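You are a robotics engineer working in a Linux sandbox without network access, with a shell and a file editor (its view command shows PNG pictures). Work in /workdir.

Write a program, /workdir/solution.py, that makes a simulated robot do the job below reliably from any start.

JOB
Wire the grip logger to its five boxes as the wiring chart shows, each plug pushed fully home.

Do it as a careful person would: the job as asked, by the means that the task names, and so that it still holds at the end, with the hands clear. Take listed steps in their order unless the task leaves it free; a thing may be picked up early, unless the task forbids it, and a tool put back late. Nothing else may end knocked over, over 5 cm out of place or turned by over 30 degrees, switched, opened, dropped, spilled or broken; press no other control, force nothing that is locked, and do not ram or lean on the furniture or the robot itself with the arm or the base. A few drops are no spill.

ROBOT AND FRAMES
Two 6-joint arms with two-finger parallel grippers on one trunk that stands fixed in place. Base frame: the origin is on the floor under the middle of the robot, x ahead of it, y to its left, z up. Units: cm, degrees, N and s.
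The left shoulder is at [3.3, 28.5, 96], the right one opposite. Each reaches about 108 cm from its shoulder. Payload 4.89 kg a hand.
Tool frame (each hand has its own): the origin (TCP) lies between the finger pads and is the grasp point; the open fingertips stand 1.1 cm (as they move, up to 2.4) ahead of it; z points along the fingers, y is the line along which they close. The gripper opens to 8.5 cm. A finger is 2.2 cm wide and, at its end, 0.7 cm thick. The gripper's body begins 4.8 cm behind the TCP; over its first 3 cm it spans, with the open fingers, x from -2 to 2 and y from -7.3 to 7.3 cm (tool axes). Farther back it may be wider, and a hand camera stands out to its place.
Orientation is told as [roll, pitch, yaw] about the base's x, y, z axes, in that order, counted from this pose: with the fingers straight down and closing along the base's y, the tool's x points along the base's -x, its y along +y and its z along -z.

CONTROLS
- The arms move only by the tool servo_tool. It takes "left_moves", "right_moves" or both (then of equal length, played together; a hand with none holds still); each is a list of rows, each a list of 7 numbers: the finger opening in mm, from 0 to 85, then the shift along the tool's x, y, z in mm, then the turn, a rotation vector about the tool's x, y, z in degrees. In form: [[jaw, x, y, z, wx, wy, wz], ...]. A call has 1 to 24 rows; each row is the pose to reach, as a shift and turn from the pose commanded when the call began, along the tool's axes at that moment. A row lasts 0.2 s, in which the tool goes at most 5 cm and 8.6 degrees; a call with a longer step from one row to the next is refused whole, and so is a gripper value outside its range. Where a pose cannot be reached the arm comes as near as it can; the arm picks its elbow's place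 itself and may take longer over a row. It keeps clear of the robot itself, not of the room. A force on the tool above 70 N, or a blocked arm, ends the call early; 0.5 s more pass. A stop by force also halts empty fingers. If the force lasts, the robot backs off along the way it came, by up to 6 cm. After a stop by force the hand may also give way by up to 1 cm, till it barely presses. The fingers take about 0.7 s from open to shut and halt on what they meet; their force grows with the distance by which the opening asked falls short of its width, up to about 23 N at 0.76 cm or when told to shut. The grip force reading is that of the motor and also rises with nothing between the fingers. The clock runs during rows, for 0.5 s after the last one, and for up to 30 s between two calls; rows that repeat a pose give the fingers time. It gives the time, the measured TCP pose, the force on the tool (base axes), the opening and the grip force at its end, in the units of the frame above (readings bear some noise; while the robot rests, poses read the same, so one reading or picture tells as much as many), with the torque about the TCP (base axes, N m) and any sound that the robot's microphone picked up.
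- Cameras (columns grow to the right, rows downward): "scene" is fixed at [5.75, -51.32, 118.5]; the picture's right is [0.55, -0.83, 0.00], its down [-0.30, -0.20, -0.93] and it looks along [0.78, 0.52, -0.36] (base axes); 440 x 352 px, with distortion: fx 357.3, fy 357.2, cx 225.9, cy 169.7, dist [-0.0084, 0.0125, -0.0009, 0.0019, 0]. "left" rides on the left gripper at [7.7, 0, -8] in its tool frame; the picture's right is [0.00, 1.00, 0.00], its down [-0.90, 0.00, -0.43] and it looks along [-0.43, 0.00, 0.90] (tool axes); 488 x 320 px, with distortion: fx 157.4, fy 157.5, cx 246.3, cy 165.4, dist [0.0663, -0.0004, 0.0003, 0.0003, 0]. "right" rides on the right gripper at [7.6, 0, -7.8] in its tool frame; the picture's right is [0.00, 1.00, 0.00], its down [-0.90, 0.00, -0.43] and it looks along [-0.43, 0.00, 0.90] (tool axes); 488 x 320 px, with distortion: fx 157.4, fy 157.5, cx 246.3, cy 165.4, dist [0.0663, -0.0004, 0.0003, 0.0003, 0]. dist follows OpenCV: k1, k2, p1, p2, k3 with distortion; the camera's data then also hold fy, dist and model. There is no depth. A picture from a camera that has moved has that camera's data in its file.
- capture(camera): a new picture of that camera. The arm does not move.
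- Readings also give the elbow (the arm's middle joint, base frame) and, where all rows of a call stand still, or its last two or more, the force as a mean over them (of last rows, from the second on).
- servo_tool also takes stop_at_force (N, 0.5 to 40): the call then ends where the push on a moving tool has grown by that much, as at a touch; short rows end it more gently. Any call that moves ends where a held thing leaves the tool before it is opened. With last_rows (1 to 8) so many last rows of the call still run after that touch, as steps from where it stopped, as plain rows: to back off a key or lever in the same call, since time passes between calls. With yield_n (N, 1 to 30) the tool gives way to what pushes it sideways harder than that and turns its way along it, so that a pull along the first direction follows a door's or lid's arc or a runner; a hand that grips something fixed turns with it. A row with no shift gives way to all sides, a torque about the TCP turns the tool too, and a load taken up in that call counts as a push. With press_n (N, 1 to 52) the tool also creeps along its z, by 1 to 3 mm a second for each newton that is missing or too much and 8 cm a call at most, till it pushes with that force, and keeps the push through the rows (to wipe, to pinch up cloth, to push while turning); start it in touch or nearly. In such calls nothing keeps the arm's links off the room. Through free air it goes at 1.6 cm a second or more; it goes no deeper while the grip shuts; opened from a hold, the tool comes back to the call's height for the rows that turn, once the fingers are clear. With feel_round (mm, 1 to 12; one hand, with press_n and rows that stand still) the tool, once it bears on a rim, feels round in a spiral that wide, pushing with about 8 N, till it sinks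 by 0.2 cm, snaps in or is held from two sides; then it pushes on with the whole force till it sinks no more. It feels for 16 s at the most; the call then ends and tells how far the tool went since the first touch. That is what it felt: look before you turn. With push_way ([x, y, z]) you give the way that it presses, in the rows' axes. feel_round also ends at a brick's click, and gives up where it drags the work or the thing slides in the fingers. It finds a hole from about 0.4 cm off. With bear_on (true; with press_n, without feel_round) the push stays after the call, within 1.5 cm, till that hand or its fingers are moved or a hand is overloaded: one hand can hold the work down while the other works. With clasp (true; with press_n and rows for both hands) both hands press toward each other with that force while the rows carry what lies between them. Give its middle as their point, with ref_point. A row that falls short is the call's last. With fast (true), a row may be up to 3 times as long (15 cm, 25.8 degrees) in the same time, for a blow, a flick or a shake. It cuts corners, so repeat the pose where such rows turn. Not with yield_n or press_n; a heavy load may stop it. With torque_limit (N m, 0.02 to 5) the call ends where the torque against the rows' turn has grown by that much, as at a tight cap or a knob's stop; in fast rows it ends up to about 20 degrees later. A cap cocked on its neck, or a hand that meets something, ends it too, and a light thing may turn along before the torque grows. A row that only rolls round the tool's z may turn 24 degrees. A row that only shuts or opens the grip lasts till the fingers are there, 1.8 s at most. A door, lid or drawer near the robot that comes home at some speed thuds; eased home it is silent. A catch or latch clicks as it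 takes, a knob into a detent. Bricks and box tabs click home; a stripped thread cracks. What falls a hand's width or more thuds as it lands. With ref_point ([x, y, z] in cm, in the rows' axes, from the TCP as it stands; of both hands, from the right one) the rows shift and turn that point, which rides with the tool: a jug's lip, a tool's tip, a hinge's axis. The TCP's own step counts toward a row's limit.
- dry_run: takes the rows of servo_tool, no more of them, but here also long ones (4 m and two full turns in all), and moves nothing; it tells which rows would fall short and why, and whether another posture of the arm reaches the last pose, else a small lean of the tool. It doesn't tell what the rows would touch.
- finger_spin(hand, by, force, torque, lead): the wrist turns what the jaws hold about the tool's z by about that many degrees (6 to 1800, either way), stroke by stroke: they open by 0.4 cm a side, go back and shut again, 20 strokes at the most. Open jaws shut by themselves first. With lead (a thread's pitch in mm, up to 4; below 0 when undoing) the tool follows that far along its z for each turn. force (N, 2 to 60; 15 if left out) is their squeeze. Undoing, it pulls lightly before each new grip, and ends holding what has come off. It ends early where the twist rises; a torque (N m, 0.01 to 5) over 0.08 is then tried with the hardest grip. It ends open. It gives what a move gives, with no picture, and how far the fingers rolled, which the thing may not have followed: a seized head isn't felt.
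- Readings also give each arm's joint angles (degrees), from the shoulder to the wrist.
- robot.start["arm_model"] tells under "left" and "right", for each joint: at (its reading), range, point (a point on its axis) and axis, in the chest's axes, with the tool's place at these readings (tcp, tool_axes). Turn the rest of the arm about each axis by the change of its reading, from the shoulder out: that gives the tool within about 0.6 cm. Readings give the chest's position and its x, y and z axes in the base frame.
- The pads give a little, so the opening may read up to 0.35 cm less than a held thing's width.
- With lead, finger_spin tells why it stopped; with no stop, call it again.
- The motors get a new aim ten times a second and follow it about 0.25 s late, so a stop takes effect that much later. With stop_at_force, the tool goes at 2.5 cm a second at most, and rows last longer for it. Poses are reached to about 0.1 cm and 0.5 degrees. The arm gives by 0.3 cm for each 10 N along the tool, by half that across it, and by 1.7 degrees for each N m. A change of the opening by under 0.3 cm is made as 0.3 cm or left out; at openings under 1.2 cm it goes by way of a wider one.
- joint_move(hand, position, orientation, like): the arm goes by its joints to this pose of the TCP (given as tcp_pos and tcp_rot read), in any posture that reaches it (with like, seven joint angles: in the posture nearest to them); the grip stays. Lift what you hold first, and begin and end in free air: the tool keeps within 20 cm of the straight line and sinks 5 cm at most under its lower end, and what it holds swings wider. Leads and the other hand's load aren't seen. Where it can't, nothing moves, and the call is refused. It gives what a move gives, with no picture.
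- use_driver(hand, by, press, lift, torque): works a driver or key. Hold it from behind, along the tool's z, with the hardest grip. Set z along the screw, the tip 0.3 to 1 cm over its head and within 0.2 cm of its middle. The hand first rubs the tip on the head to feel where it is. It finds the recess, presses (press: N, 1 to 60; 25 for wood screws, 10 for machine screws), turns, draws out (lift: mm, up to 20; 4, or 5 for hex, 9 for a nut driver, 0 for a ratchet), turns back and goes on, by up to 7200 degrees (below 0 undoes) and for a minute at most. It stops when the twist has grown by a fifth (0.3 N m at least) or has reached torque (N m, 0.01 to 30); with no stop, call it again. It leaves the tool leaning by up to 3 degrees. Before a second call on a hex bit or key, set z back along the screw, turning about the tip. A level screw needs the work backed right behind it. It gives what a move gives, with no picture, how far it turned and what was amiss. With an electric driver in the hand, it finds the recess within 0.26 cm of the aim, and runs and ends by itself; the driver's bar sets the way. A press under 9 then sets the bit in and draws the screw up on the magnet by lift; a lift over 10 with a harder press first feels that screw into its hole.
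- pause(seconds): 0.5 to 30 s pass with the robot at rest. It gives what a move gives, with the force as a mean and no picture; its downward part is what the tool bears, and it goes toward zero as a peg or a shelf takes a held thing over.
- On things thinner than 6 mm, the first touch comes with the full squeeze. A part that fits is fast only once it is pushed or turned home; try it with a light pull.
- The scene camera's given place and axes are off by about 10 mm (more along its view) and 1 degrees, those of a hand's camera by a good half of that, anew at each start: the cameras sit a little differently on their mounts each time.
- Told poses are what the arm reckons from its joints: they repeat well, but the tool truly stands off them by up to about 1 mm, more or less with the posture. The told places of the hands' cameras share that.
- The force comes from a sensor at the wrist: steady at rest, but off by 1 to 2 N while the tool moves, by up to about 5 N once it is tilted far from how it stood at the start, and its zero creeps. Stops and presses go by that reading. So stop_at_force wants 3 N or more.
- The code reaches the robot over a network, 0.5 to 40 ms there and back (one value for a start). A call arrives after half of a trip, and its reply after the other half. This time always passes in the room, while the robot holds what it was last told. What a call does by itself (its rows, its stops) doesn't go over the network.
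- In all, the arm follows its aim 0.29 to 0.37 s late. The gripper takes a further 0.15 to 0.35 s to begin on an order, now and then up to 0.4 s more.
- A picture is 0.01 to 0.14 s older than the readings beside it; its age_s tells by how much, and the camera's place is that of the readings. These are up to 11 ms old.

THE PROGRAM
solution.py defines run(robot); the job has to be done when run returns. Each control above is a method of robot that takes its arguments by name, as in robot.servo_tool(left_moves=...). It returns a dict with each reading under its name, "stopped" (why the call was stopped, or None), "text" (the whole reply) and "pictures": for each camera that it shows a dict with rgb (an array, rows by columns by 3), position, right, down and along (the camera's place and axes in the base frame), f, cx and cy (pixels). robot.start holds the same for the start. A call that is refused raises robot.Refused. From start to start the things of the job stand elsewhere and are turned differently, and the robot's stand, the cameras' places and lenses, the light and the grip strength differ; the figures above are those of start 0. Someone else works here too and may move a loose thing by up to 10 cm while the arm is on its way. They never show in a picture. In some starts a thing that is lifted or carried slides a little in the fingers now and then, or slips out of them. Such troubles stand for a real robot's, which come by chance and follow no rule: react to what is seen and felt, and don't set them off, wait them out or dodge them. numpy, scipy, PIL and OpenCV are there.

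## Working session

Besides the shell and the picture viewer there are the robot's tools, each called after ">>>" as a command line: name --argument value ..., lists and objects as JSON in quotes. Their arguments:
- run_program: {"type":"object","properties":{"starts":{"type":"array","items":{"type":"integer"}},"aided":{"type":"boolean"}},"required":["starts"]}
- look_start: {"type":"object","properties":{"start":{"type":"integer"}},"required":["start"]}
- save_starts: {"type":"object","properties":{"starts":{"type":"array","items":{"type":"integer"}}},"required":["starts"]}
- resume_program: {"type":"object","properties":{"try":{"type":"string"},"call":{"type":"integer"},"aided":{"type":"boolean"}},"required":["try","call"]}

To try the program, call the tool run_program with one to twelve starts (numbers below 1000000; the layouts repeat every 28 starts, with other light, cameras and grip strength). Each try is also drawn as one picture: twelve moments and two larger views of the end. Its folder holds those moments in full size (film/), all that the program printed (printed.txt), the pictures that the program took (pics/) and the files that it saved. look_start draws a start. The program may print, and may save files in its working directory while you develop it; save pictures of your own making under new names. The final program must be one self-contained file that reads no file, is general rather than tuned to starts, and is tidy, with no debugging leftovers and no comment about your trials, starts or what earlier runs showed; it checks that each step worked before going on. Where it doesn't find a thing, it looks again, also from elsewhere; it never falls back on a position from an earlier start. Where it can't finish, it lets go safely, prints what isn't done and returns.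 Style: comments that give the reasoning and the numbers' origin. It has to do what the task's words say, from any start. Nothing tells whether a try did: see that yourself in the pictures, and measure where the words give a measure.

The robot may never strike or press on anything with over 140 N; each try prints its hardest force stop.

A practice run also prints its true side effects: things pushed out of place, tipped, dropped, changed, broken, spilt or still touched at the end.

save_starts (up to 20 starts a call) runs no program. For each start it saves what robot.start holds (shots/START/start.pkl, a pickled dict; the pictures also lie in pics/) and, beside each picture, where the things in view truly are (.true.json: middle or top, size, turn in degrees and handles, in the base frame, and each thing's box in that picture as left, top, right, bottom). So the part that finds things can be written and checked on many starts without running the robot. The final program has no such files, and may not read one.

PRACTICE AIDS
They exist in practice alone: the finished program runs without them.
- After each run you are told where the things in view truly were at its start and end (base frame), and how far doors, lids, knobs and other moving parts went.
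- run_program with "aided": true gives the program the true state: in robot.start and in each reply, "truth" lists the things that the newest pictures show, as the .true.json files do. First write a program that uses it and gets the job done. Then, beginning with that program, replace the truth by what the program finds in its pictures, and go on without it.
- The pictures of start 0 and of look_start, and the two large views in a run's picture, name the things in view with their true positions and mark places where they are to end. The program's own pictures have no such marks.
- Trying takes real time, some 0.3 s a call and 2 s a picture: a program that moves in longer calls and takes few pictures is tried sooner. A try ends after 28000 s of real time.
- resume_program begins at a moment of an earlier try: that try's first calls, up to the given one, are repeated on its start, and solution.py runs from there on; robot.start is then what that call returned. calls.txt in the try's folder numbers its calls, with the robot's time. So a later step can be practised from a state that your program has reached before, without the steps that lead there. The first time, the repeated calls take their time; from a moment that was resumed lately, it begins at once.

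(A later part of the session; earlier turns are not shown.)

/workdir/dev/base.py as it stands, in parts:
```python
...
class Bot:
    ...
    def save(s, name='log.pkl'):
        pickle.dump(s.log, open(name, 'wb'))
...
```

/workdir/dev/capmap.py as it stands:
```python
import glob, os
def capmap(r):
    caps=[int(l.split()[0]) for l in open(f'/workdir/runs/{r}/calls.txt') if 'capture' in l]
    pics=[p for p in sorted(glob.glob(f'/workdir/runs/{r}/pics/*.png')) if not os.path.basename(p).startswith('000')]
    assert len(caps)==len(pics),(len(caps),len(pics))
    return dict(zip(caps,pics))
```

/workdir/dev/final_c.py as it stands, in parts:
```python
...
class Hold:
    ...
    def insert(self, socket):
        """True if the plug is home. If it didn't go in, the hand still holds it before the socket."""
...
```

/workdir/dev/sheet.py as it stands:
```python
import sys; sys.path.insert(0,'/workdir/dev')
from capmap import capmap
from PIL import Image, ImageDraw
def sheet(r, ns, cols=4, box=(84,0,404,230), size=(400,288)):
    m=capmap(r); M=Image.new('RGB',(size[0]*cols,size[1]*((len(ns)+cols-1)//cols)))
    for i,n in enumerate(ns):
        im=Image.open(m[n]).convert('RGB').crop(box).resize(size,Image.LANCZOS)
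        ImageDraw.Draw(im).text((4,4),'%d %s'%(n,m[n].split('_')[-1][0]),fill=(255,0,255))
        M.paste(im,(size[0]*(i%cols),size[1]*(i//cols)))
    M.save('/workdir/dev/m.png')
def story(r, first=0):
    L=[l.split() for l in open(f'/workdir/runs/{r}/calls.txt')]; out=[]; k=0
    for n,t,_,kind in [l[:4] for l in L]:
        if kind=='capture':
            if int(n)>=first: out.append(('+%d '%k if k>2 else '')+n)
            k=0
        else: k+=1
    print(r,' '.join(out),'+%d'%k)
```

```bash
cd /workdir && python3 -c "
import sys; sys.path.insert(0,'dev')
from sheet import *
story('040_start320',400); story('041_start333',300)
sheet('040_start320',[557,559,561,563,669,671,675,688,690,697,699,701])
"; cp dev/m.png dev/m320.png; python3 -c "
import sys; sys.path.insert(0,'dev')
from sheet import *
sheet('041_start333',[699,701,703,705,719,721,723,725,871,873,1024,1026])
"; cp dev/m.png dev/m333.png; ls runs/040_start320 runs/041_start333
```

```text
040_start320 +31 414 416 418 420 +136 557 559 561 563 +105 669 671 673 675 +12 688 690 +6 697 699 701 703 705 707 709 +6 716 718 720 722 724 726 728 +6 735 737 739 741 743 745 747 +6 754 756 758 760 762 764 766 +6 773 775 777 779 781 783 785 +6 792 794 796 798 800 802 804 +6 811 813 815 817 819 821 823 +6 830 832 834 836 838 840 842 +6 849 851 853 855 857 859 861 +6 868 870 872 874 876 878 880 +6 887 889 891 893 895 897 899 +6 906 908 910 912 914 916 918 +93 1012 1014 1016 1018 1020 1022 1024 +6 1031 1033 1035 1037 1039 1041 1043 +6 1050 1052 1054 1056 1058 1060 1062 +6 1069 1071 1073 1075 1077 1079 1081 +6 1088 1090 1092 1094 1096 1098 1100 +6 1107 1109 1111 1113 1115 1117 1119 +13 1133 1135 1137 1139 1141 1143 1145 +13 1159 1161 1163 1165 1167 1169 1171 +12 1184 1186 1188 1190 1192 1194 1196 +12 1209 1211 1213 1215 1217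 1219 1221 +12 1234 1236 1238 1240 1242 1244 1246 +12 1259 1261 1263 1265 1267 1269 1271 +98
041_start333 300 302 304 +24 329 331 333 335 337 339 341 +12 354 356 358 360 362 364 366 368 370 372 374 376 378 380 382 384 386 388 390 392 394 396 398 400 402 404 406 +13 420 422 424 426 428 430 432 434 436 438 440 442 444 446 448 450 452 454 456 458 460 462 464 466 468 +12 481 483 485 487 +24 512 514 516 518 +12 531 533 535 537 +31 569 571 573 575 +123 699 701 703 705 +13 719 721 723 725 727 +123 851 853 855 857 +13 871 873 875 877 879 +124 1004 1006 1008 1010 +13 1024 1026 1028 1030 1032 +122 1155 1157 1159 1161 +1
runs/040_start320:
calls.txt
film
film.png
pics
printed.txt
solution.py

runs/041_start333:
calls.txt
film
film.png
pics
printed.txt
solution.py
```

View /workdir/dev/m320.png

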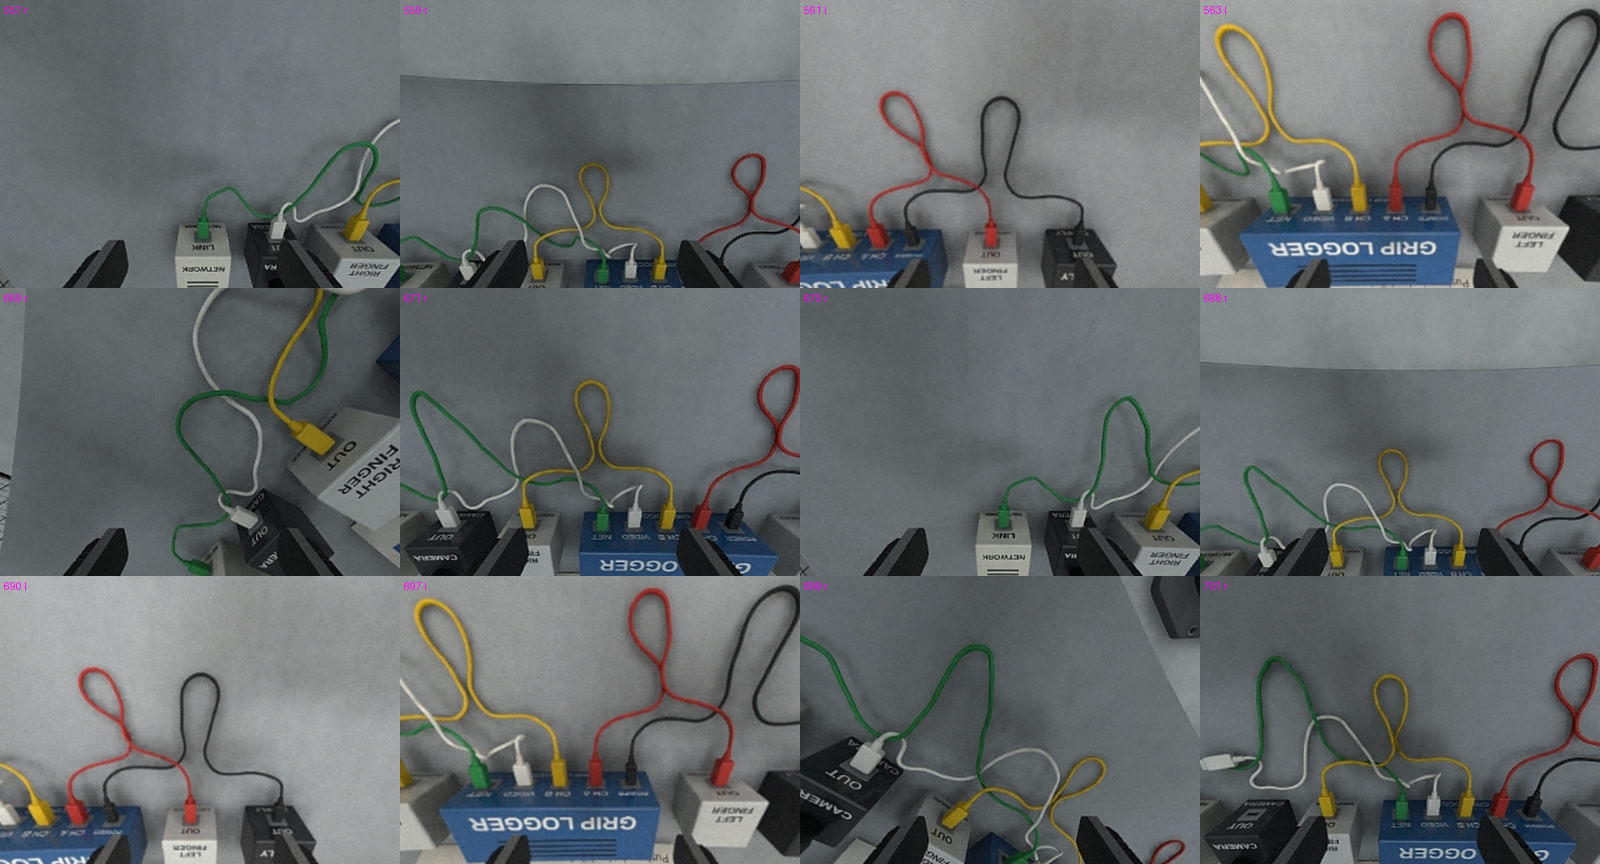

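View /workdir/dev/m333.png

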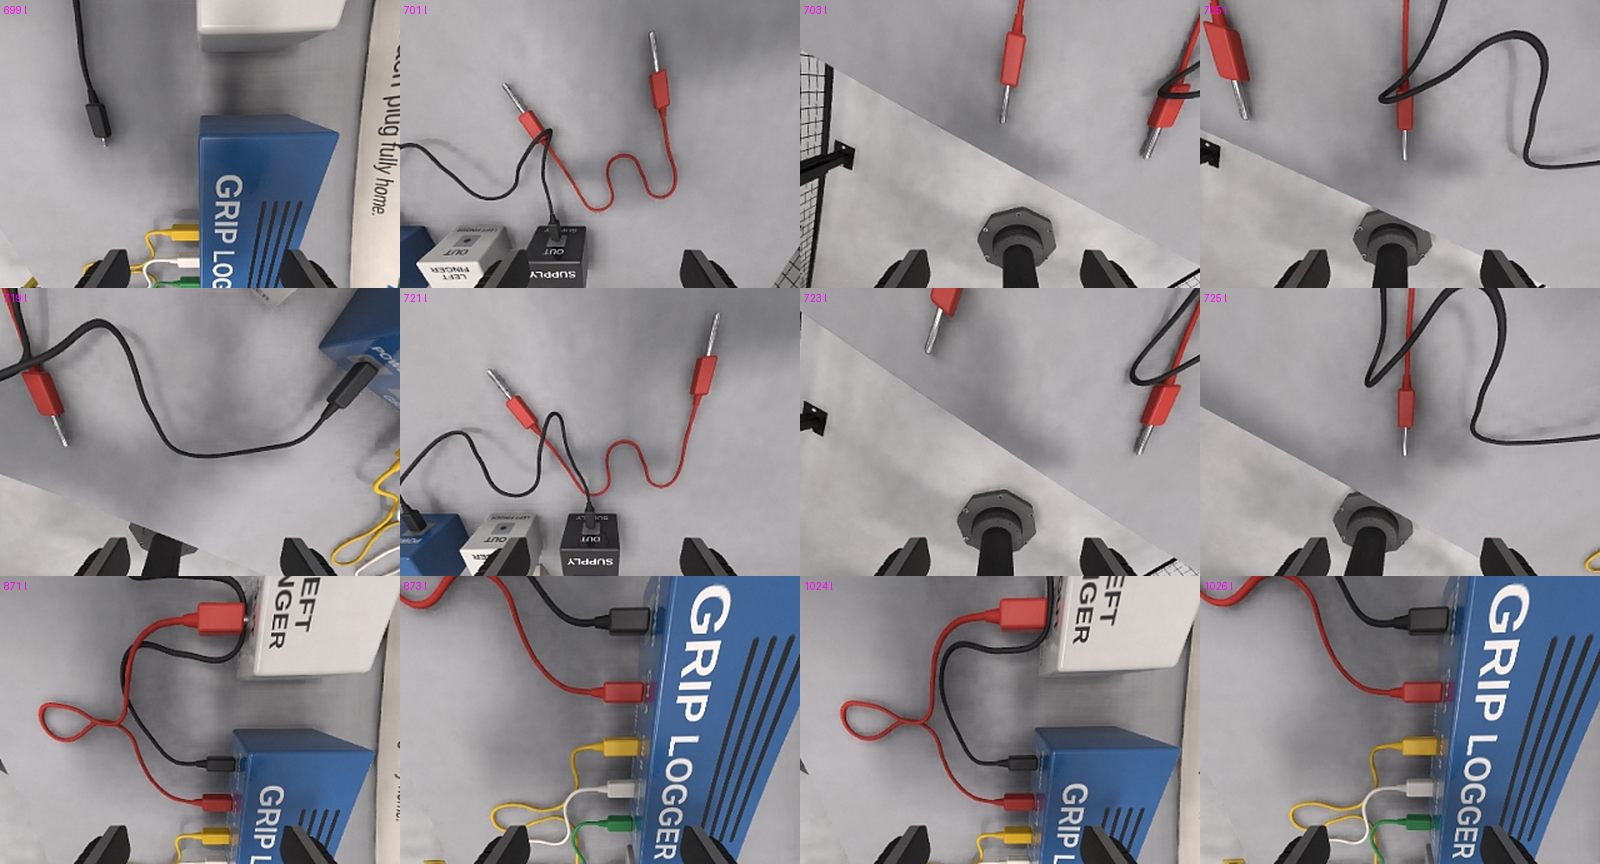

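```bash
cd /workdir && cat dev/capmap.py; ls runs/040_start320/pics | grep -c png; grep -c capture runs/040_start320/calls.txt; ls runs/041_start333/pics | grep -c png; grep -c capture runs/041_start333/calls.txt; ls runs/041_start333/pics | grep png | tr '\n' ' '; echo; ls runs/040_start320/pics | grep png | tr '\n' ' '
```

```text
import glob, os
def capmap(r):
    caps=[int(l.split()[0]) for l in open(f'/workdir/runs/{r}/calls.txt') if 'capture' in l]
    pics=[p for p in sorted(glob.glob(f'/workdir/runs/{r}/pics/*.png')) if not os.path.basename(p).startswith('000')]
    assert len(caps)==len(pics),(len(caps),len(pics))
    return dict(zip(caps,pics))
251
248
166
163
000_left.png 000_right.png 000_scene.png 002_left.png 003_right.png 006_left.png 007_right.png 009_left.png 010_right.png 012_left.png 013_right.png 016_left.png 017_right.png 019_left.png 020_right.png 022_left.png 023_right.png 026_right.png 029_right.png 031_right.png 033_right.png 068_right.png 071_right.png 073_right.png 075_right.png 1063_left.png 1065_left.png 1067_left.png 1069_right.png 107_right.png 1083_left.png 1085_left.png 1088_left.png 1090_left.png 1092_left.png 110_right.png 112_right.png 114_right.png 1216_left.png 1218_left.png 1220_left.png 1223_right.png 129_right.png 132_right.png 134_right.png 136_right.png 171_right.png 174_right.png 176_right.png 185_right.png 188_left.png 190_left.png 192_left.png 207_left.png 209_right.png 211_right.png 213_right.png 245_right.png 247_right.png 249_right.png 251_right.png 265_right.png 268_right.png 270_right.png 272_right.png 301_right.png 303_right.png 305_right.png 307_right.png 335_left.png 338_left.png 340_left.png 342_left.png 368_left.png 370_left.png 372_right.png 375_left.png 377_left.png 379_left.png 381_left.png 395_left.png 397_left.png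 399_right.png 401_left.png 404_left.png 406_left.png 408_left.png 410_left.png 412_left.png 414_left.png 416_left.png 418_left.png 421_left.png 423_left.png 425_left.png 427_left.png 429_left.png 431_left.png 433_left.png 435_left.png 437_left.png 440_left.png 442_left.png 444_left.png 446_left.png 448_left.png 450_left.png 465_left.png 467_left.png 469_left.png 471_left.png 473_left.png 475_left.png 477_left.png 479_left.png 481_left.png 484_left.png 486_left.png 488_left.png 490_left.png 492_left.png 494_left.png 496_left.png 498_left.png 500_left.png 502_left.png 504_left.png 506_left.png 508_left.png 511_left.png 513_left.png 515_left.png 528_left.png 531_left.png 533_left.png 535_left.png 560_left.png 563_left.png 565_left.png 567_left.png 580_left.png 582_left.png 584_left.png 586_left.png 619_left.png 621_left.png 623_left.png 625_left.png 752_left.png 754_left.png 756_left.png 758_right.png 773_left.png 775_left.png 777_left.png 779_left.png 781_left.png 907_left.png 909_left.png 911_left.png 913_right.png 928_left.png 930_left.png 932_left.png 934_left.png 936_left.png 
000_left.png 000_right.png 000_scene.png 002_left.png 003_right.png 006_left.png 007_right.png 009_left.png 010_right.png 012_left.png 013_right.png 016_left.png 017_right.png 019_left.png 020_right.png 022_left.png 023_right.png 026_right.png 028_right.png 031_right.png 033_right.png 050_right.png 053_right.png 055_right.png 057_right.png 092_right.png 094_right.png 097_right.png 099_right.png 1076_right.png 1078_right.png 1080_right.png 1082_right.png 1084_left.png 1086_left.png 1088_right.png 1096_right.png 1098_right.png 1100_right.png 1102_right.png 1104_left.png 1106_left.png 1108_right.png 1115_right.png 1117_right.png 1119_right.png 1121_right.png 1123_left.png 1125_left.png 1127_right.png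 1134_right.png 1136_right.png 1139_right.png 1141_right.png 1143_left.png 1145_left.png 1147_right.png 1154_right.png 1156_right.png 1158_right.png 1160_right.png 1162_left.png 1164_left.png 1166_right.png 1173_right.png 1175_right.png 1177_right.png 1179_right.png 1181_left.png 1183_left.png 1186_right.png 1200_right.png 1202_right.png 1204_right.png 1206_right.png 1208_left.png 1210_left.png 1212_right.png 1226_right.png 1228_right.png 1230_right.png 1232_right.png 1234_left.png 1236_left.png 1239_right.png 1252_right.png 1254_right.png 1256_right.png 1258_right.png 1260_left.png 1262_left.png 1264_right.png 1277_right.png 1279_right.png 1281_right.png 1283_right.png 1285_left.png 1287_left.png 1290_right.png 1303_right.png 1305_right.png 1307_right.png 1309_right.png 1311_left.png 1313_left.png 1315_right.png 1328_right.png 1330_right.png 1332_right.png 1334_right.png 1336_left.png 1338_left.png 1341_right.png 134_right.png 136_right.png 139_right.png 141_right.png 156_right.png 158_right.png 161_right.png 163_right.png 195_right.png 198_right.png 200_right.png 202_right.png 236_right.png 238_right.png 240_right.png 242_right.png 256_right.png 259_right.png 261_right.png 263_right.png 293_right.png 296_right.png 298_right.png 300_right.png 315_right.png 318_right.png 320_right.png 322_right.png 352_right.png 354_left.png 356_left.png 358_left.png 386_left.png 388_left.png 390_left.png 392_left.png 421_left.png 423_left.png 425_left.png 427_left.png 460_left.png 463_left.png 465_left.png 467_left.png 609_right.png 611_right.png 613_right.png 615_right.png 724_right.png 726_right.png 728_right.png 730_right.png 743_right.png 745_right.png 753_right.png 755_right.png 757_right.png 759_right.png 761_left.png 763_left.png 765_right.png 772_right.png 774_right.png 776_right.png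 779_right.png 781_left.png 783_left.png 785_right.png 792_right.png 794_right.png 796_right.png 798_right.png 800_left.png 802_left.png 805_right.png 812_right.png 814_right.png 816_right.png 818_right.png 820_left.png 822_left.png 824_right.png 831_right.png 833_right.png 835_right.png 837_right.png 840_left.png 842_left.png 844_right.png 851_right.png 853_right.png 855_right.png 857_right.png 859_left.png 861_left.png 863_right.png 870_right.png 872_right.png 875_right.png 877_right.png 879_left.png 881_left.png 883_right.png 890_right.png 892_right.png 894_right.png 896_right.png 898_left.png 900_left.png 902_right.png 910_right.png 912_right.png 914_right.png 916_right.png 918_left.png 920_left.png 922_right.png 929_right.png 931_right.png 933_right.png 935_right.png 937_left.png 939_left.png 942_right.png 949_right.png 951_right.png 953_right.png 955_right.png 957_left.png 959_left.png 961_right.png 968_right.png 970_right.png 972_right.png 974_right.png 976_left.png 978_left.png 981_right.png 
```

```bash
cd /workdir && python3 - <<'E'
import re
p='dev/capmap.py'; s=open(p).read()
s=s.replace("sorted(glob.glob(f'/workdir/runs/{r}/pics/*.png'))","sorted(glob.glob(f'/workdir/runs/{r}/pics/*.png'),key=lambda p:int(os.path.basename(p).split('_')[0]))")
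open(p,'w').write(s)
E
python3 -c "
import sys; sys.path.insert(0,'dev')
from sheet import *
sheet('040_start320',[557,559,561,563,669,671,673,675,688,690,697,699])
"; cp dev/m.png dev/m320.png; python3 -c "
import sys; sys.path.insert(0,'dev')
from sheet import *
sheet('041_start333',[569,575,699,701,719,721,723,727,851,871,1004,1155])
"; cp dev/m.png dev/m333.png; sed -n 560,720p runs/041_start333/calls.txt | tr '\n' ';' | cut -c1-200
```

```text
560 1172.7 s servo_tool;561 1174.4 s servo_tool;562 1175.7 s servo_tool;563 1176.5 s servo_tool;564 1177.4 s servo_tool;565 1178.5 s servo_tool;566 1180.6 s servo_tool;567 1181.9 s servo_tool;568 1184
```

View /workdir/dev/m320.png

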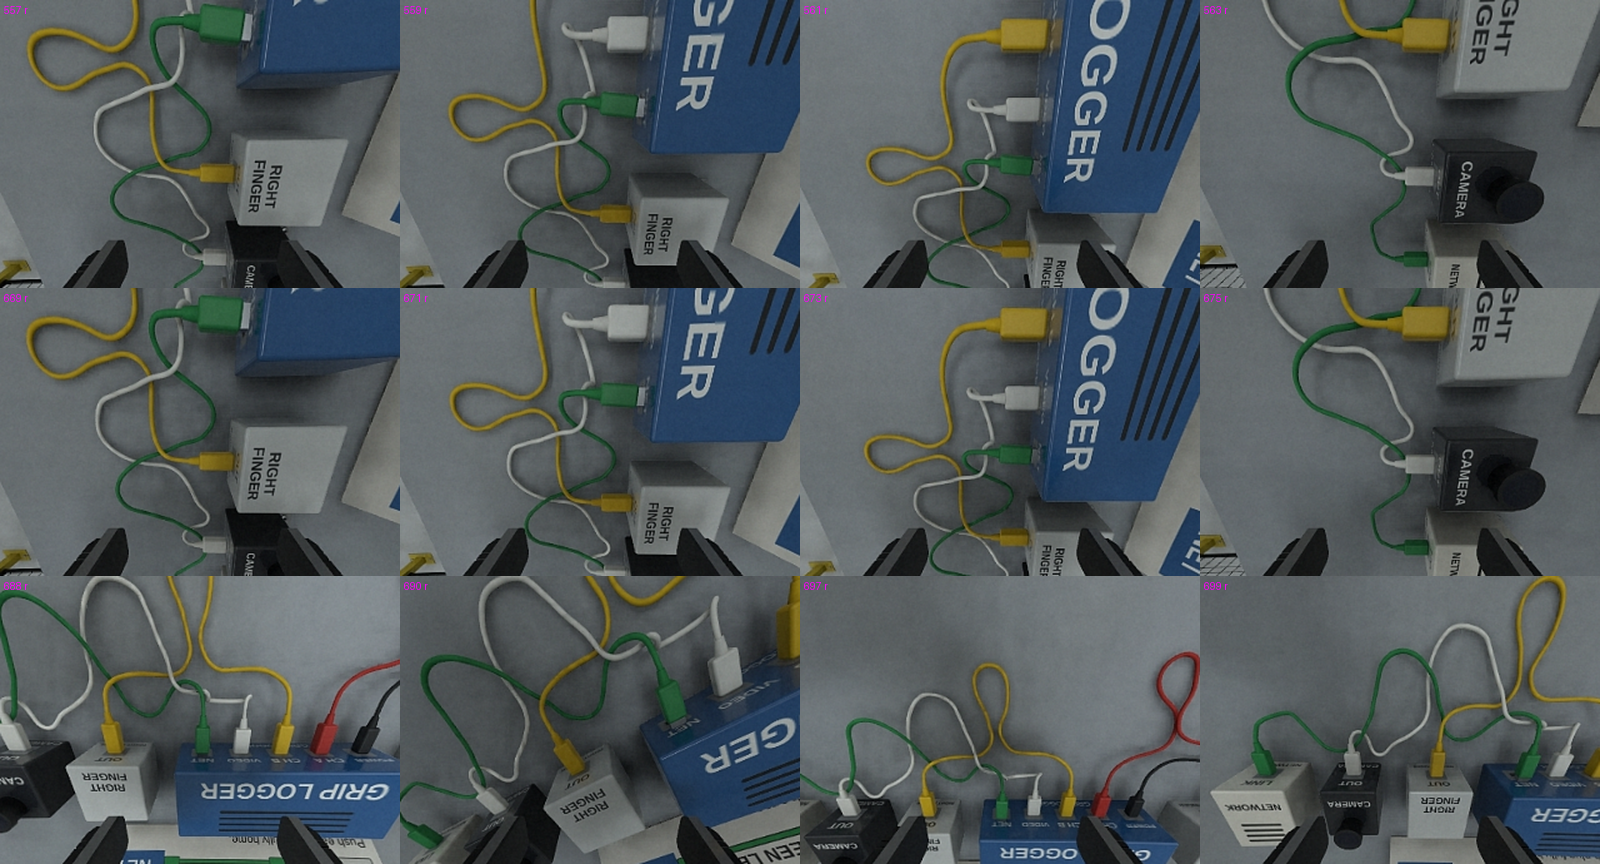

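View /workdir/dev/m333.png

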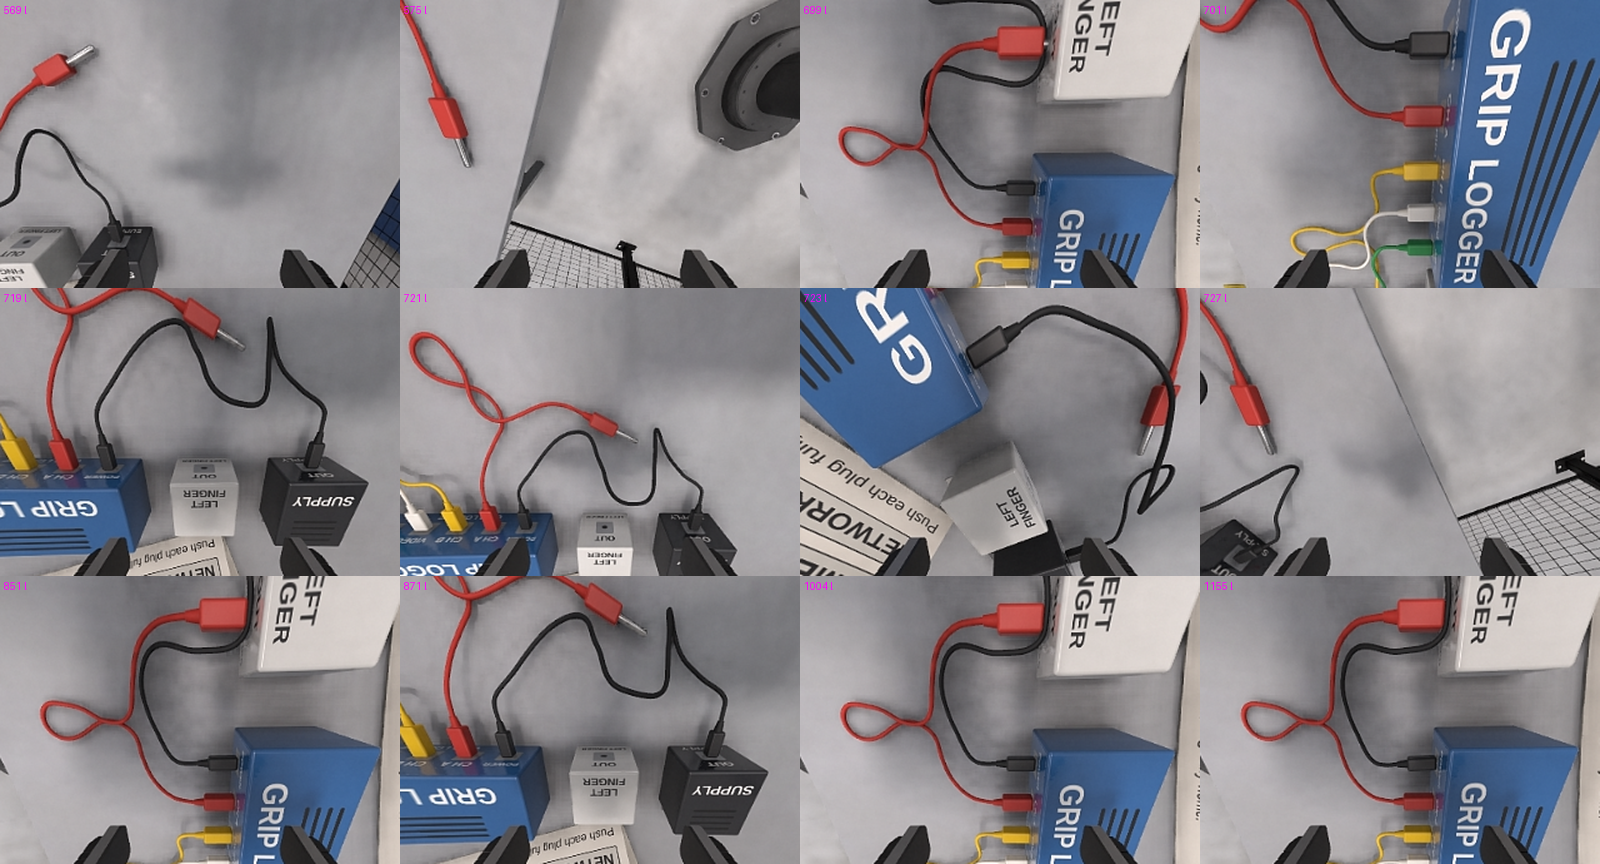

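```bash
cd /workdir && ls -ld --time-style=full-iso runs/039_start3* runs/040* runs/041* runs/038* | awk '{print $7,$9}' | sed 's/\.[0-9]* / /' | tr '\n' ';'; echo; cat src/10_head* | head -120; grep -n "CARRY_Z\s*=\|SHIFT_Z\s*=\|TRAVEL_Z\s*=\|STANDOFF\s*=\|PAD_HALF\s*=" src/*; sed -n 285,350p src/60_job*
```

```text
18:54:17 runs/038_start227;18:50:39 runs/038_start229;18:48:53 runs/038_start238;19:23:03 runs/039_start308;19:18:12 runs/039_start309;19:16:57 runs/039_start310;19:25:56 runs/039_start311;19:16:32 runs/039_start312;19:20:43 runs/039_start313;19:17:13 runs/039_start314;19:17:28 runs/039_start315;19:16:30 runs/039_start316;19:25:54 runs/039_start317;19:16:32 runs/039_start318;19:31:54 runs/039_start319;20:47:28 runs/040_start320;20:00:51 runs/040_start321;20:01:21 runs/040_start322;20:02:10 runs/040_start323;20:02:33 runs/040_start324;20:00:07 runs/040_start325;20:00:50 runs/040_start326;20:00:10 runs/040_start327;21:13:10 runs/041_start328;21:13:52 runs/041_start329;21:10:09 runs/041_start330;21:14:17 runs/041_start331;21:15:03 runs/041_start332;21:35:37 runs/041_start333;21:15:38 runs/041_start334;21:15:38 runs/041_start335;
"""Wire the grip logger to its five boxes.

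The hand cameras first survey the row of sockets from several sides, which also shows how each
camera really sits on its mount. Then plug after plug is found on the bench, taken from above
with the camera over its cord, turned towards its socket, pushed home and tried with a light pull.
A plug that lies badly is first laid elsewhere, or drawn free by its cord. At the end each plug is
pressed once more, and one that stands out further than the others is taken out and put in anew.

Units are cm, degrees and N, in the base frame unless a comment says otherwise.
"""
import functools
import itertools
import math
from dataclasses import dataclass, replace

import cv2
import numpy as np
from scipy import ndimage
from scipy.optimize import least_squares
from scipy.spatial.transform import Rotation

UP = np.array([0.0, 0.0, 1.0])
HANDS = ("left", "right")


# ------------------------------------------------------------------ the things on the bench
# Sizes and spacings were measured in rectified pictures of the hand cameras.

@dataclass(frozen=True)
class Shape:
    """A kind of plug: a box-shaped body with a pin in front, and the hole that takes it."""
    length: float
    width: float
    height: float
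    pin: float
    pin_width: float
    pin_height: float
    round: bool

    def rolled(self):
        return replace(self, width=self.height, height=self.width,
                       pin_width=self.pin_height, pin_height=self.pin_width)


JACK = Shape(3.0, 1.5, 1.5, 3.0, 0.64, 0.64, True)
PLUGS = {
    "black": Shape(2.6, 1.3, 1.3, 0.95, 0.55, 0.55, True),
    "red": JACK,
    "yellow": JACK,
    "white": Shape(2.6, 1.7, 1.1, 0.9, 1.2, 0.45, False),
    "green": Shape(2.6, 1.5, 1.3, 1.3, 1.17, 0.8, False),
}
RELIEF = 1.2          # length of the cone between a plug's body and its cord
CORD_RADIUS = 0.23

# The wiring chart, as it is printed on the card behind the boxes: each socket with the lead that
# it takes. The number is its place along the row, to the left of the logger's middle socket.
CHART = (
    ("SUPPLY", "black", 31.5), ("LEFT FINGER", "red", 19.5),
    ("POWER", "black", 8.8), ("CH A", "red", 4.4), ("CH B", "yellow", 0.0),
    ("VIDEO", "white", -4.4), ("NET", "green", -8.8),
    ("RIGHT FINGER", "yellow", -18.5), ("CAMERA", "white", -28.5), ("NETWORK", "green", -38.5),
)
# Each housing: the socket in the middle of its front, how far behind that socket it begins,
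# and its width, depth and height. The last two are the camera box's lens and the room in
# which the chart stands.
HOUSINGS = (
    ("SUPPLY", 0.0, 7.4, 8.4, 7.4), ("LEFT FINGER", 0.0, 7.0, 7.0, 7.2),
    ("CH B", 0.0, 23.0, 9.0, 8.4), ("RIGHT FINGER", 0.0, 7.0, 7.0, 7.2),
    ("CAMERA", 0.0, 6.0, 6.0, 7.4), ("NETWORK", 0.0, 7.0, 8.0, 7.4),
    ("CAMERA", 3.0, 2.8, 3.2, 9.8), ("VIDEO", 11.5, 60.0, 20.0, 30.0),
)
BENCH_Z = 74.0        # the bench's top
SOCKET_Z = BENCH_Z + 3.6
ROW_X = 86.5          # where the search for the row's front begins
BENCH_DEPTH = 25.6    # from the row's front to the bench's near edge
BENCH_HALF = 66.0     # the bench reaches at least this far to each side of the logger


def heading(yaw):
    """The level unit vector that points along this yaw."""
    return np.array([math.cos(math.radians(yaw)), math.sin(math.radians(yaw)), 0.0])


def wrap(angle):
    return (angle + 180.0) % 360.0 - 180.0


def frame(yaw, pitch=0.0):
    """Columns: ahead (raised by pitch), to the left, and up."""
    ahead, left = heading(yaw), heading(yaw + 90.0)
    c, s = math.cos(math.radians(pitch)), math.sin(math.radians(pitch))
    return np.column_stack([c * ahead + s * UP, left, c * UP - s * ahead])


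def ramp(value, low, high):
    """0 at low, 1 at high, straight in between."""
    return np.clip((value - low) / (high - low), 0.0, 1.0)


@dataclass(eq=False)
class Socket:
    name: str
    lead: str
    place: np.ndarray     # the middle of the hole's mouth
    side: float           # 1 for the left one of its lead's two sockets, -1 for the right one
    filled: bool = False
    failures: int = 0     # attempts to fill it that came to nothing
    spots: tuple = ()     # where its plug has been laid down on the way

    @property
    def shape(self):
        return PLUGS[self.lead]


class Row:
    """The ten sockets and the housings that carry them. All face the same way."""

    def __init__(self, places, yaw=0.0):
        self.yaw = yaw
src/50_grasps.py:4:TRAVEL_Z = BENCH_Z + 14.0     # of the TCP: the fingertips then clear the highest housing by 1.8 cm
src/50_grasps.py:5:CARRY_Z = BENCH_Z + 9.5       # before the row: clear of seated plugs, yet little cord is lifted
src/50_grasps.py:6:SHIFT_Z = BENCH_Z + 6.0       # over the open bench; the less cord is lifted, the flatter it lies again
src/50_grasps.py:9:PAD_HALF = 1.1
src/50_grasps.py:10:STANDOFF = 0.8        # between a pin and the plate while the plug comes down before its socket
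            return False
        for stops in zip(SURVEY["left"], SURVEY["right"]):
            views += self.look_with_both({hand: camera_pose(self.row.middle + eye + (-back, 0.0, back), yaw, tilt)
                                          for hand, (eye, yaw, tilt) in zip(HANDS, stops)})
        overviews = self.sweep()
        self.row, mounts, agreeing = adjust(views + overviews, self.row)
        note("survey", self.row.middle, self.row.yaw, mounts, agreeing)  #D
        # Each camera sees some 25 to 45 holes. A wrong fit explains only a few of them.
        if min(agreeing.values()) < 15:
            return False
        self.rig.mounts = mounts
        for view in overviews:
            self.take_stock(Plan(view, self.row), *PLUGS)
        # A lead that hangs across another's socket has to be out of the way first.
        for lead in ORDER:
            for socket in self.open_sockets(lead):
                self.order += leads_across(socket, self.row, views + overviews)
            self.order.append(lead)
        self.order = list(dict.fromkeys(self.order))
        note("ORDER", self.order) if tuple(self.order) != ORDER else 0  #D
        return True

    def open_sockets(self, lead):
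        return [s for s in self.row.sockets if s.lead == lead and not s.filled]

    def take_stock(self, plan, *leads):
        """Bring the lists of loose plugs up to date with what a plan shows."""
        self.plans = self.plans[-3:] + [plan]
        for lead in leads:
            found = [plug for plug in plan.find_plugs(lead) if plan.slant(plug.centre[:2]) < 1.3]
            for plug in found:
                misses = sum(np.linalg.norm(f.plug.centre - plug.centre) < 1.5 for f in self.failed)
                plug.match -= 0.1 * plan.slant(plug.centre[:2]) + 0.06 * misses
            found += [old for old in self.loose[lead] if not plan.shows(old.centre[:2])
                      and all(np.linalg.norm(plug.centre - old.centre) > 2.5 for plug in found)]
            self.loose[lead] = sorted(found, key=lambda p: -p.match)[:len(self.open_sockets(lead))]
        note_plugs(self, plan.view, leads)  #D

    def bring(self, hand, pose):
        """Take a hand to a pose over the bench, and the other one out of its way."""
        rig, other, self.hand = self.rig, HANDS[hand == "left"], hand
        paths = {}
        for name, goal in ((hand, pose), (other, PARKED[other])):
            now = rig.pose(name)
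            if name == hand or not rig.is_at(name, goal, 1.0):
                paths[name] = [now.at_height(TRAVEL_Z), goal] if now.place[2] < TRAVEL_Z - 1.0 else [goal]
        return rig.follow(paths)

    def look_from(self, pose):
        """A plan from that pose, by the hand on that side; near the middle, by the one at work."""
        aside = pose.place[1] + 10.0 * side_of(self.hand)
        hand = min(HANDS, key=lambda h: (not in_reach(h, pose), -aside * side_of(h)))
        self.rig.jaws[hand] = 8.5
        self.bring(hand, pose)
        return Plan(self.rig.look(hand), self.row)

    def look_over(self, grasp, aside=0.0):
        """A plan from above a grasp or from beside that, by its hand. None if the hand can't go there."""
        hand, above = grasp.hand, replace(grasp.pose.at_height(TRAVEL_Z), tilt=TILTS[0])
        # The camera sits 8.5 cm behind the fingers; with it straight above, heights don't shift anything.
        poses = [within_spin(hand, replace(above, tilt=tilt).moved(frame(above.yaw) @ (ahead, share * aside, 0.0)))
                 for share in (1.0, 0.7) for ahead in (6.0, 3.0, 0.0) for tilt in (above.tilt, grasp.pose.tilt)]
        pose = next((pose for pose in poses if in_reach(hand, pose) and has_room(pose, 8.5, self.row, 1.0)), None)
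        if pose is None:
            return None
        self.rig.jaws[hand] = 8.5
```

```bash
cd /workdir && cat src/50_grasps*; python3 -c "
import sys; sys.path.insert(0,'dev')
from sheet import *
story('040_start320',0)" | cut -c1-600
```

```text
# ------------------------------------------------------------------ planning a grasp

TRAVEL_Z = BENCH_Z + 14.0     # of the TCP: the fingertips then clear the highest housing by 1.8 cm
CARRY_Z = BENCH_Z + 9.5       # before the row: clear of seated plugs, yet little cord is lifted
SHIFT_Z = BENCH_Z + 6.0       # over the open bench; the less cord is lifted, the flatter it lies again
DRAW = 2.5            # how far a plug is drawn forwards as it is laid down, to take up its cord's slack
SETBACK = 1.9         # from a body's front to the pads' middle; the gripper's links reach 1.6 ahead
PAD_HALF = 1.1
STANDOFF = 0.8        # between a pin and the plate while the plug comes down before its socket
SIDE_ROOM = 0.55      # between each open finger and the body
# A slight lean keeps the gripper's links off the housing; more of it lengthens the arm's reach.
TILTS = (6.0, 0.0, 12.0, 18.0, 24.0, -8.0)


@dataclass(eq=False)
class Grasp:
    hand: str
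    plug: Plug
    along: float          # the pads' middle, ahead of the body's
    backwards: bool       # the camera is over the pin, which serves only to lay the plug elsewhere
    pose: Pose
    offset: np.ndarray    # from the TCP to the body's middle, in the plug's axes
    cost: float
    lean: float           # the hand's tilt while the plug is level
    askew: float          # by how much the closing pads have to turn the plug
    back_out: float = 0.0     # how far the plug is first drawn back, from under a cord

    @property
    def on_body(self):
        return on_body(self.plug, self.along)

    @property
    def gauge(self):
        """The width of the body as it has to be held."""
        return PLUGS[self.plug.lead].width

    @property
    def opening(self):
        return self.gauge + 2 * SIDE_ROOM + PAD_HALF * math.tan(math.radians(self.askew))

    def carrying(self, plug, near_yaw=0.0):
        """The pose, within half a turn of a yaw, that brings the held plug to where the given level one is."""
        yaw = near_yaw + wrap(plug.yaw + 180.0 * self.backwards - near_yaw)
        return Pose(plug.centre - plug.axes @ self.offset, yaw, self.lean)

    def drawn_from(self, pose):
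        """Where the plug is carried to, so as to be drawn from there to rest at that pose."""
        return pose.moved(-DRAW * heading(pose.yaw + 180.0 * self.backwards))

    def can_rest(self, pose, row):
        poses = pose, self.drawn_from(pose)
        return (in_reach(self.hand, pose.at_height(TRAVEL_Z), *poses)
                and all(has_room(p, self.opening, row) for p in poses))

    def before(self, socket, row):
        return self.carrying(seated_plug(socket, row, socket.shape.pin + STANDOFF))

    def serves(self, socket, row):
        """Whether this grasp can put the plug into the socket."""
        return (self.along == pushing_grip(socket.shape) and not self.backwards and not self.plug.on_side
                and self.lean >= 0.0 and in_reach(self.hand, self.before(socket, row).at_height(CARRY_Z),
                                                  self.carrying(seated_plug(socket, row, -1.0))))

    def turns_outward(self, socket):
        """Whether the wrist turns the plug towards the socket the way that the cord likes."""
        return socket.side * self.pose.yaw > -90.0


def pushing_grip(shape):
    return shape.length / 2 - SETBACK


def on_body(plug, along):
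    return abs(along) < plug.shape.length / 2 + PAD_HALF


def outward_yaw(yaw, socket):
    """A plug's yaw, counted so that turning it to 0 swings the pin away from the lead's other socket.

    Turned that way, the cord ends as a plain bow. The other way puts a loop or a twist into it.
    """
    return 90.0 * socket.side + wrap(yaw - 90.0 * socket.side)


def has_room(pose, opening, row, margin=0.3):
    """Whether the gripper stays off housings and seated plugs. It comes and goes straight from above."""
    points = np.vstack([gripper_points(opening), gripper_points(0.5)])
    return row.clearance(pose.place + points @ pose.axes.T).min() > margin


def grasps_of(plug, row, along, tip_height=0.25):
    """All ways to pinch the plug from above at that place, with the fingertips at least so far off the bench."""
    grip = plug.centre + plug.axes[:, 0] * along
    lowest = max(BENCH_Z + tip_height, (grip[2] - plug.shape.height / 2 + 0.25) * on_body(plug, along))
    for hand, backwards, lean in itertools.product(HANDS, (False, True), TILTS):
        wanted = Pose(grip, plug.yaw + 180.0 * backwards, lean + plug.pitch * (-1.0 if backwards else 1.0))
        tilt = math.radians(wanted.tilt)
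        back = (grip[2] - lowest - PAD_HALF * abs(math.sin(tilt))) / math.cos(tilt) - fingertip(plug.shape.width)
        wanted = unwound(hand, wanted.moved(back * wanted.axes[:, 2]))
        offset = (plug.centre - wanted.place) @ plug.axes
        # Where the wrist can't turn far enough, either way, the closing pads turn the plug the last degrees.
        for yaw in (wanted.yaw, wanted.yaw - math.copysign(360.0, wanted.yaw)):
            pose = within_spin(hand, replace(wanted, yaw=yaw))
            askew = abs(pose.yaw - yaw)
            cost = 0.5 * TILTS.index(lean) + 0.3 * askew - 0.05 * side_of(hand) * (plug.centre[1] - row.middle[1])
            grasp = Grasp(hand, plug, along, backwards, pose, offset, cost, lean, askew)
            if askew < 16.0 and in_reach(hand, pose, pose.at_height(TRAVEL_Z)) and has_room(pose, grasp.opening, row):
                yield grasp


def seated_grasps(socket, row, along):
    """All ways to take a seated plug from behind, with the fingertips 0.45 cm under its middle."""
    grasps = grasps_of(seated_plug(socket, row), row, along, SOCKET_Z - BENCH_Z - 0.45)
    return [grasp for grasp in grasps if not grasp.backwards and grasp.lean >= 0.0]


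class Planner:
    """Finds how to take a plug for a socket, among the cords that the latest plans show.

    Choices are weighed by costs on one scale: 1 is a slight preference, and 7 is the trouble of
    laying the plug down and taking it again. Half a centimetre of cord between the fingers costs more.
    """

    def __init__(self, row, plans, plug, socket, partner):
        self.row, self.plans, self.plug, self.socket, self.partner = row, plans, plug, socket, partner
        self.verdicts = {}    # of can_be_taken, which is slow, for each spot

    def clutter(self, points):
        clutter = np.full(points.shape[:-1], np.nan)
        for plan in self.plans:
            newer = plan.clutter(points, self.plug)
            clutter = np.where(np.isnan(newer), clutter, newer)
        return np.nan_to_num(clutter, nan=0.1)

    def grips(self):
        """Places along the plug, each with a fingertip height and costs for the cords at the fingers and ahead."""
        plug, shape = self.plug, self.plug.shape
        half, side = shape.length / 2, shape.width / 2
        area = rectangle((-6.0, 5.5), (-2.45, 2.5))
        x, y = area[:, 0], np.abs(area[:, 1])
        clutter = self.clutter(plug.centre + area @ frame(plug.yaw).T) * PLAN_STEP ** 2
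        grips = [(pushing_grip(shape), 0.0), (0.5, 1.0), (half, 2.0), (-half - 0.3, 3.0), (-half - 1.5, 4.0)]
        for along, cost in grips + [(half + 1.4, 3.0)] * (shape is JACK):
            pads = np.abs(x - along) < PAD_HALF + 0.15
            beside = [clutter[pads & (y > 0.45) & (y < side + 0.7) & (way * area[:, 1] > 0)].sum() for way in (1, -1)]
            under = clutter[pads & (y < side + 1.5)].sum()
            # A cord on both sides or on top crosses the plug. Between the fingers it would be caught,
            # and ahead of them it would be carried off.
            before = (x > along + PAD_HALF) & (x < half + shape.pin) & (y < side + 0.6)
            top = (np.abs(x) < half) & (y < side - 0.2)
            caught = min(beside) + clutter[top & (np.abs(x - along) < PAD_HALF + 0.3)].sum()
            ahead = min(clutter[before & (way * area[:, 1] > 0.7)].sum() for way in (1, -1))
            ahead += clutter[top & before].sum()
            # One on the bench can be left under the fingertips, if the thing to be taken stands higher.
            if on_body(plug, along):
                yield along, 0.55 if under > 0.08 else 0.25, cost + 45.0 * caught + 2.0 * under, 25.0 * ahead
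            else:
                yield along, 0.12, cost + 45.0 * caught + 8.0 * under, 25.0 * ahead

    def spots(self):
        """Free places to lay the plug, best first, each with its outward yaw."""
        plug, socket, row = self.plug, self.socket, self.row
        now = outward_yaw(plug.yaw, socket)
        places = [plug.centre + DRAW * heading(plug.yaw)]
        places += [plug.centre + row.axes @ (-depth - row.depth(plug.centre), aside, 0.0)
                   for depth in (9.5, 12.0, 14.5, 17.0, 19.5) for aside in range(-24, 25, 3)]
        yaws = [now] + [socket.side * yaw for yaw in (0.0, 45.0, 90.0, 115.0, 140.0)]
        options = [(place, yaw) for place in places for yaw in yaws if -21.0 < row.depth(place) < -9.0]
        area = rectangle((-3.5, plug.shape.length / 2 + plug.shape.pin), (-2.6, 2.7))[::7]
        clutter = self.clutter(np.array([place + area @ frame(yaw).T for place, yaw in options])).mean(1)
        costs = []
        for (place, yaw), mess in zip(options, clutter):
            shift = place - plug.centre
            # A plug that is moved backwards, or towards its partner, may end up on its own cord.
            cost = 100.0 * mess + 0.1 * np.linalg.norm(shift) + 0.3 * max(DRAW - shift @ heading(yaw), 0.0)
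            cost += abs(yaw - now) / 60.0 + 0.05 * np.linalg.norm(socket.place - place)
            # Where it was laid before, it hasn't stayed or couldn't be taken.
            cost += sum(max(8.0 - np.linalg.norm((place - old)[:2]), 0.0) for old in socket.spots)
            if self.partner is not None:
                span = np.linalg.norm(place - self.partner)
                cost += 0.2 * max(16.0 - span, 0.0) + 1.0 * max(span - 33.0, 0.0)
            costs.append(cost)
        return [(lying_plug(plug.lead, options[i][0], options[i][1]), options[i][1]) for i in np.argsort(costs)]

    def can_be_taken(self, spot):
        """Whether a plug laid here serves the socket, even if its cord swings it back a good way."""
        row, socket = self.row, self.socket
        if spot not in self.verdicts:
            self.verdicts[spot] = all(
                any(grasp.serves(socket, row) and grasp.turns_outward(socket) and grasp.askew < 8.0
                    for grasp in grasps_of(plug, row, pushing_grip(plug.shape)))
                for plug in [spot] + turned(spot, 25.0 * socket.side))
        return self.verdicts[spot]

    def resting_pose(self, grasp, hand_yaw, spots):
        """The pose in which a hand that now has this yaw lays the plug on the best spot that it can."""
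        now = outward_yaw(hand_yaw + 180.0 * grasp.backwards, self.socket)
        for spot, yaw in spots[:150]:
            laid = lying_plug(spot.lead, spot.centre, spot.yaw, grasp.plug.on_side)
            pose = grasp.carrying(laid, hand_yaw + yaw - now)
            if grasp.can_rest(pose, self.row) and self.can_be_taken(spot):
                return pose
        return None

    def grasp(self, failed):
        """The best grasp. One that doesn't serve the socket can at least lay the plug where another will."""
        plug, socket, row = self.plug, self.socket, self.row
        options, spots = [], None
        # Once laying it elsewhere hasn't helped, a twist in the cord or a doubtful grip is the lesser evil.
        detour = 7.0 + 5.0 * len(socket.spots) ** 2
        for along, tip_height, cost, ahead in self.grips():
            # What spoilt a grasp here is likely to spoil one whose pads cover much the same place.
            cost += 12.0 * sum(ramp(abs(f.along - along), 2 * PAD_HALF, 0.0) for f in failed
                               if np.linalg.norm(f.plug.centre - plug.centre) < 1.5)
            note_grip(along, cost, tip_height, ahead)  #D
            for grasp in grasps_of(plug, row, along, tip_height):
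                back_out = plug.shape.length / 2 + plug.shape.pin - along + 0.5
                if ahead > 3.0 and has_room(grasp.pose.moved(-back_out * heading(plug.yaw)), grasp.opening, row):
                    grasp.back_out = back_out
                way = 10.0 * (not grasp.turns_outward(socket)) if grasp.serves(socket, row) else detour
                options.append((cost + grasp.cost + way + ahead * (0.25 if grasp.back_out else 1.0), grasp))
        for _, grasp in sorted(options, key=lambda option: option[0]):
            if grasp.serves(socket, row):
                return grasp
            spots = spots or self.spots()
            if self.resting_pose(grasp, grasp.pose.yaw, spots):
                return grasp
        return None
040_start320 2 3 5 6 8 9 11 12 14 15 17 18 20 21 23 25 27 29 +12 42 44 46 48 +27 76 78 80 82 +29 112 114 116 118 +12 131 133 135 137 +28 166 168 170 172 +30 203 205 207 209 +12 222 224 226 228 +27 256 258 260 262 +13 276 279 281 283 +27 311 313 315 317 +25 343 345 347 349 +26 376 378 380 382 +31 414 416 418 420 +136 557 559 561 563 +105 669 671 673 675 +12 688 690 +6 697 699 701 703 705 707 709 +6 716 718 720 722 724 726 728 +6 735 737 739 741 743 745 747 +6 754 756 758 760 762 764 766 +6 773 775 777 779 781 783 785 +6 792 794 796 798 800 802 804 +6 811 813 815 817 819 821 823 +6 830 832 834 8
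```

```bash
cd /workdir && python3 -c "
import sys; sys.path.insert(0,'dev')
from sheet import *
sheet('040_start320',[76,112,131,166,203,222,256,276,311,343,376,414],box=(44,0,444,288))
"; cp dev/m.png dev/m320.png; python3 -c "
import sys; sys.path.insert(0,'dev')
from capmap import capmap
from PIL import Image
m=capmap('040_start320')
M=Image.new('RGB',(1500,1000))
for i,(n,box) in enumerate([(557,(190,0,310,80)),(559,(190,45,310,125)),(690,(235,45,355,125)),(688,(190,90,310,170))]):
    M.paste(Image.open(m[n]).convert('RGB').crop(box).resize((750,500),Image.LANCZOS),(750*(i%2),500*(i//2)))
M.save('dev/m2.png')
"; ls runs/040_start320/film
```

```text
00_0s.png
01_74s.png
02_137s.png
03_263s.png
04_410s.png
05_634s.png
06_871s.png
07_1071s.png
08_1320s.png
09_1813s.png
10_2250s.png
11_2666s.png
```

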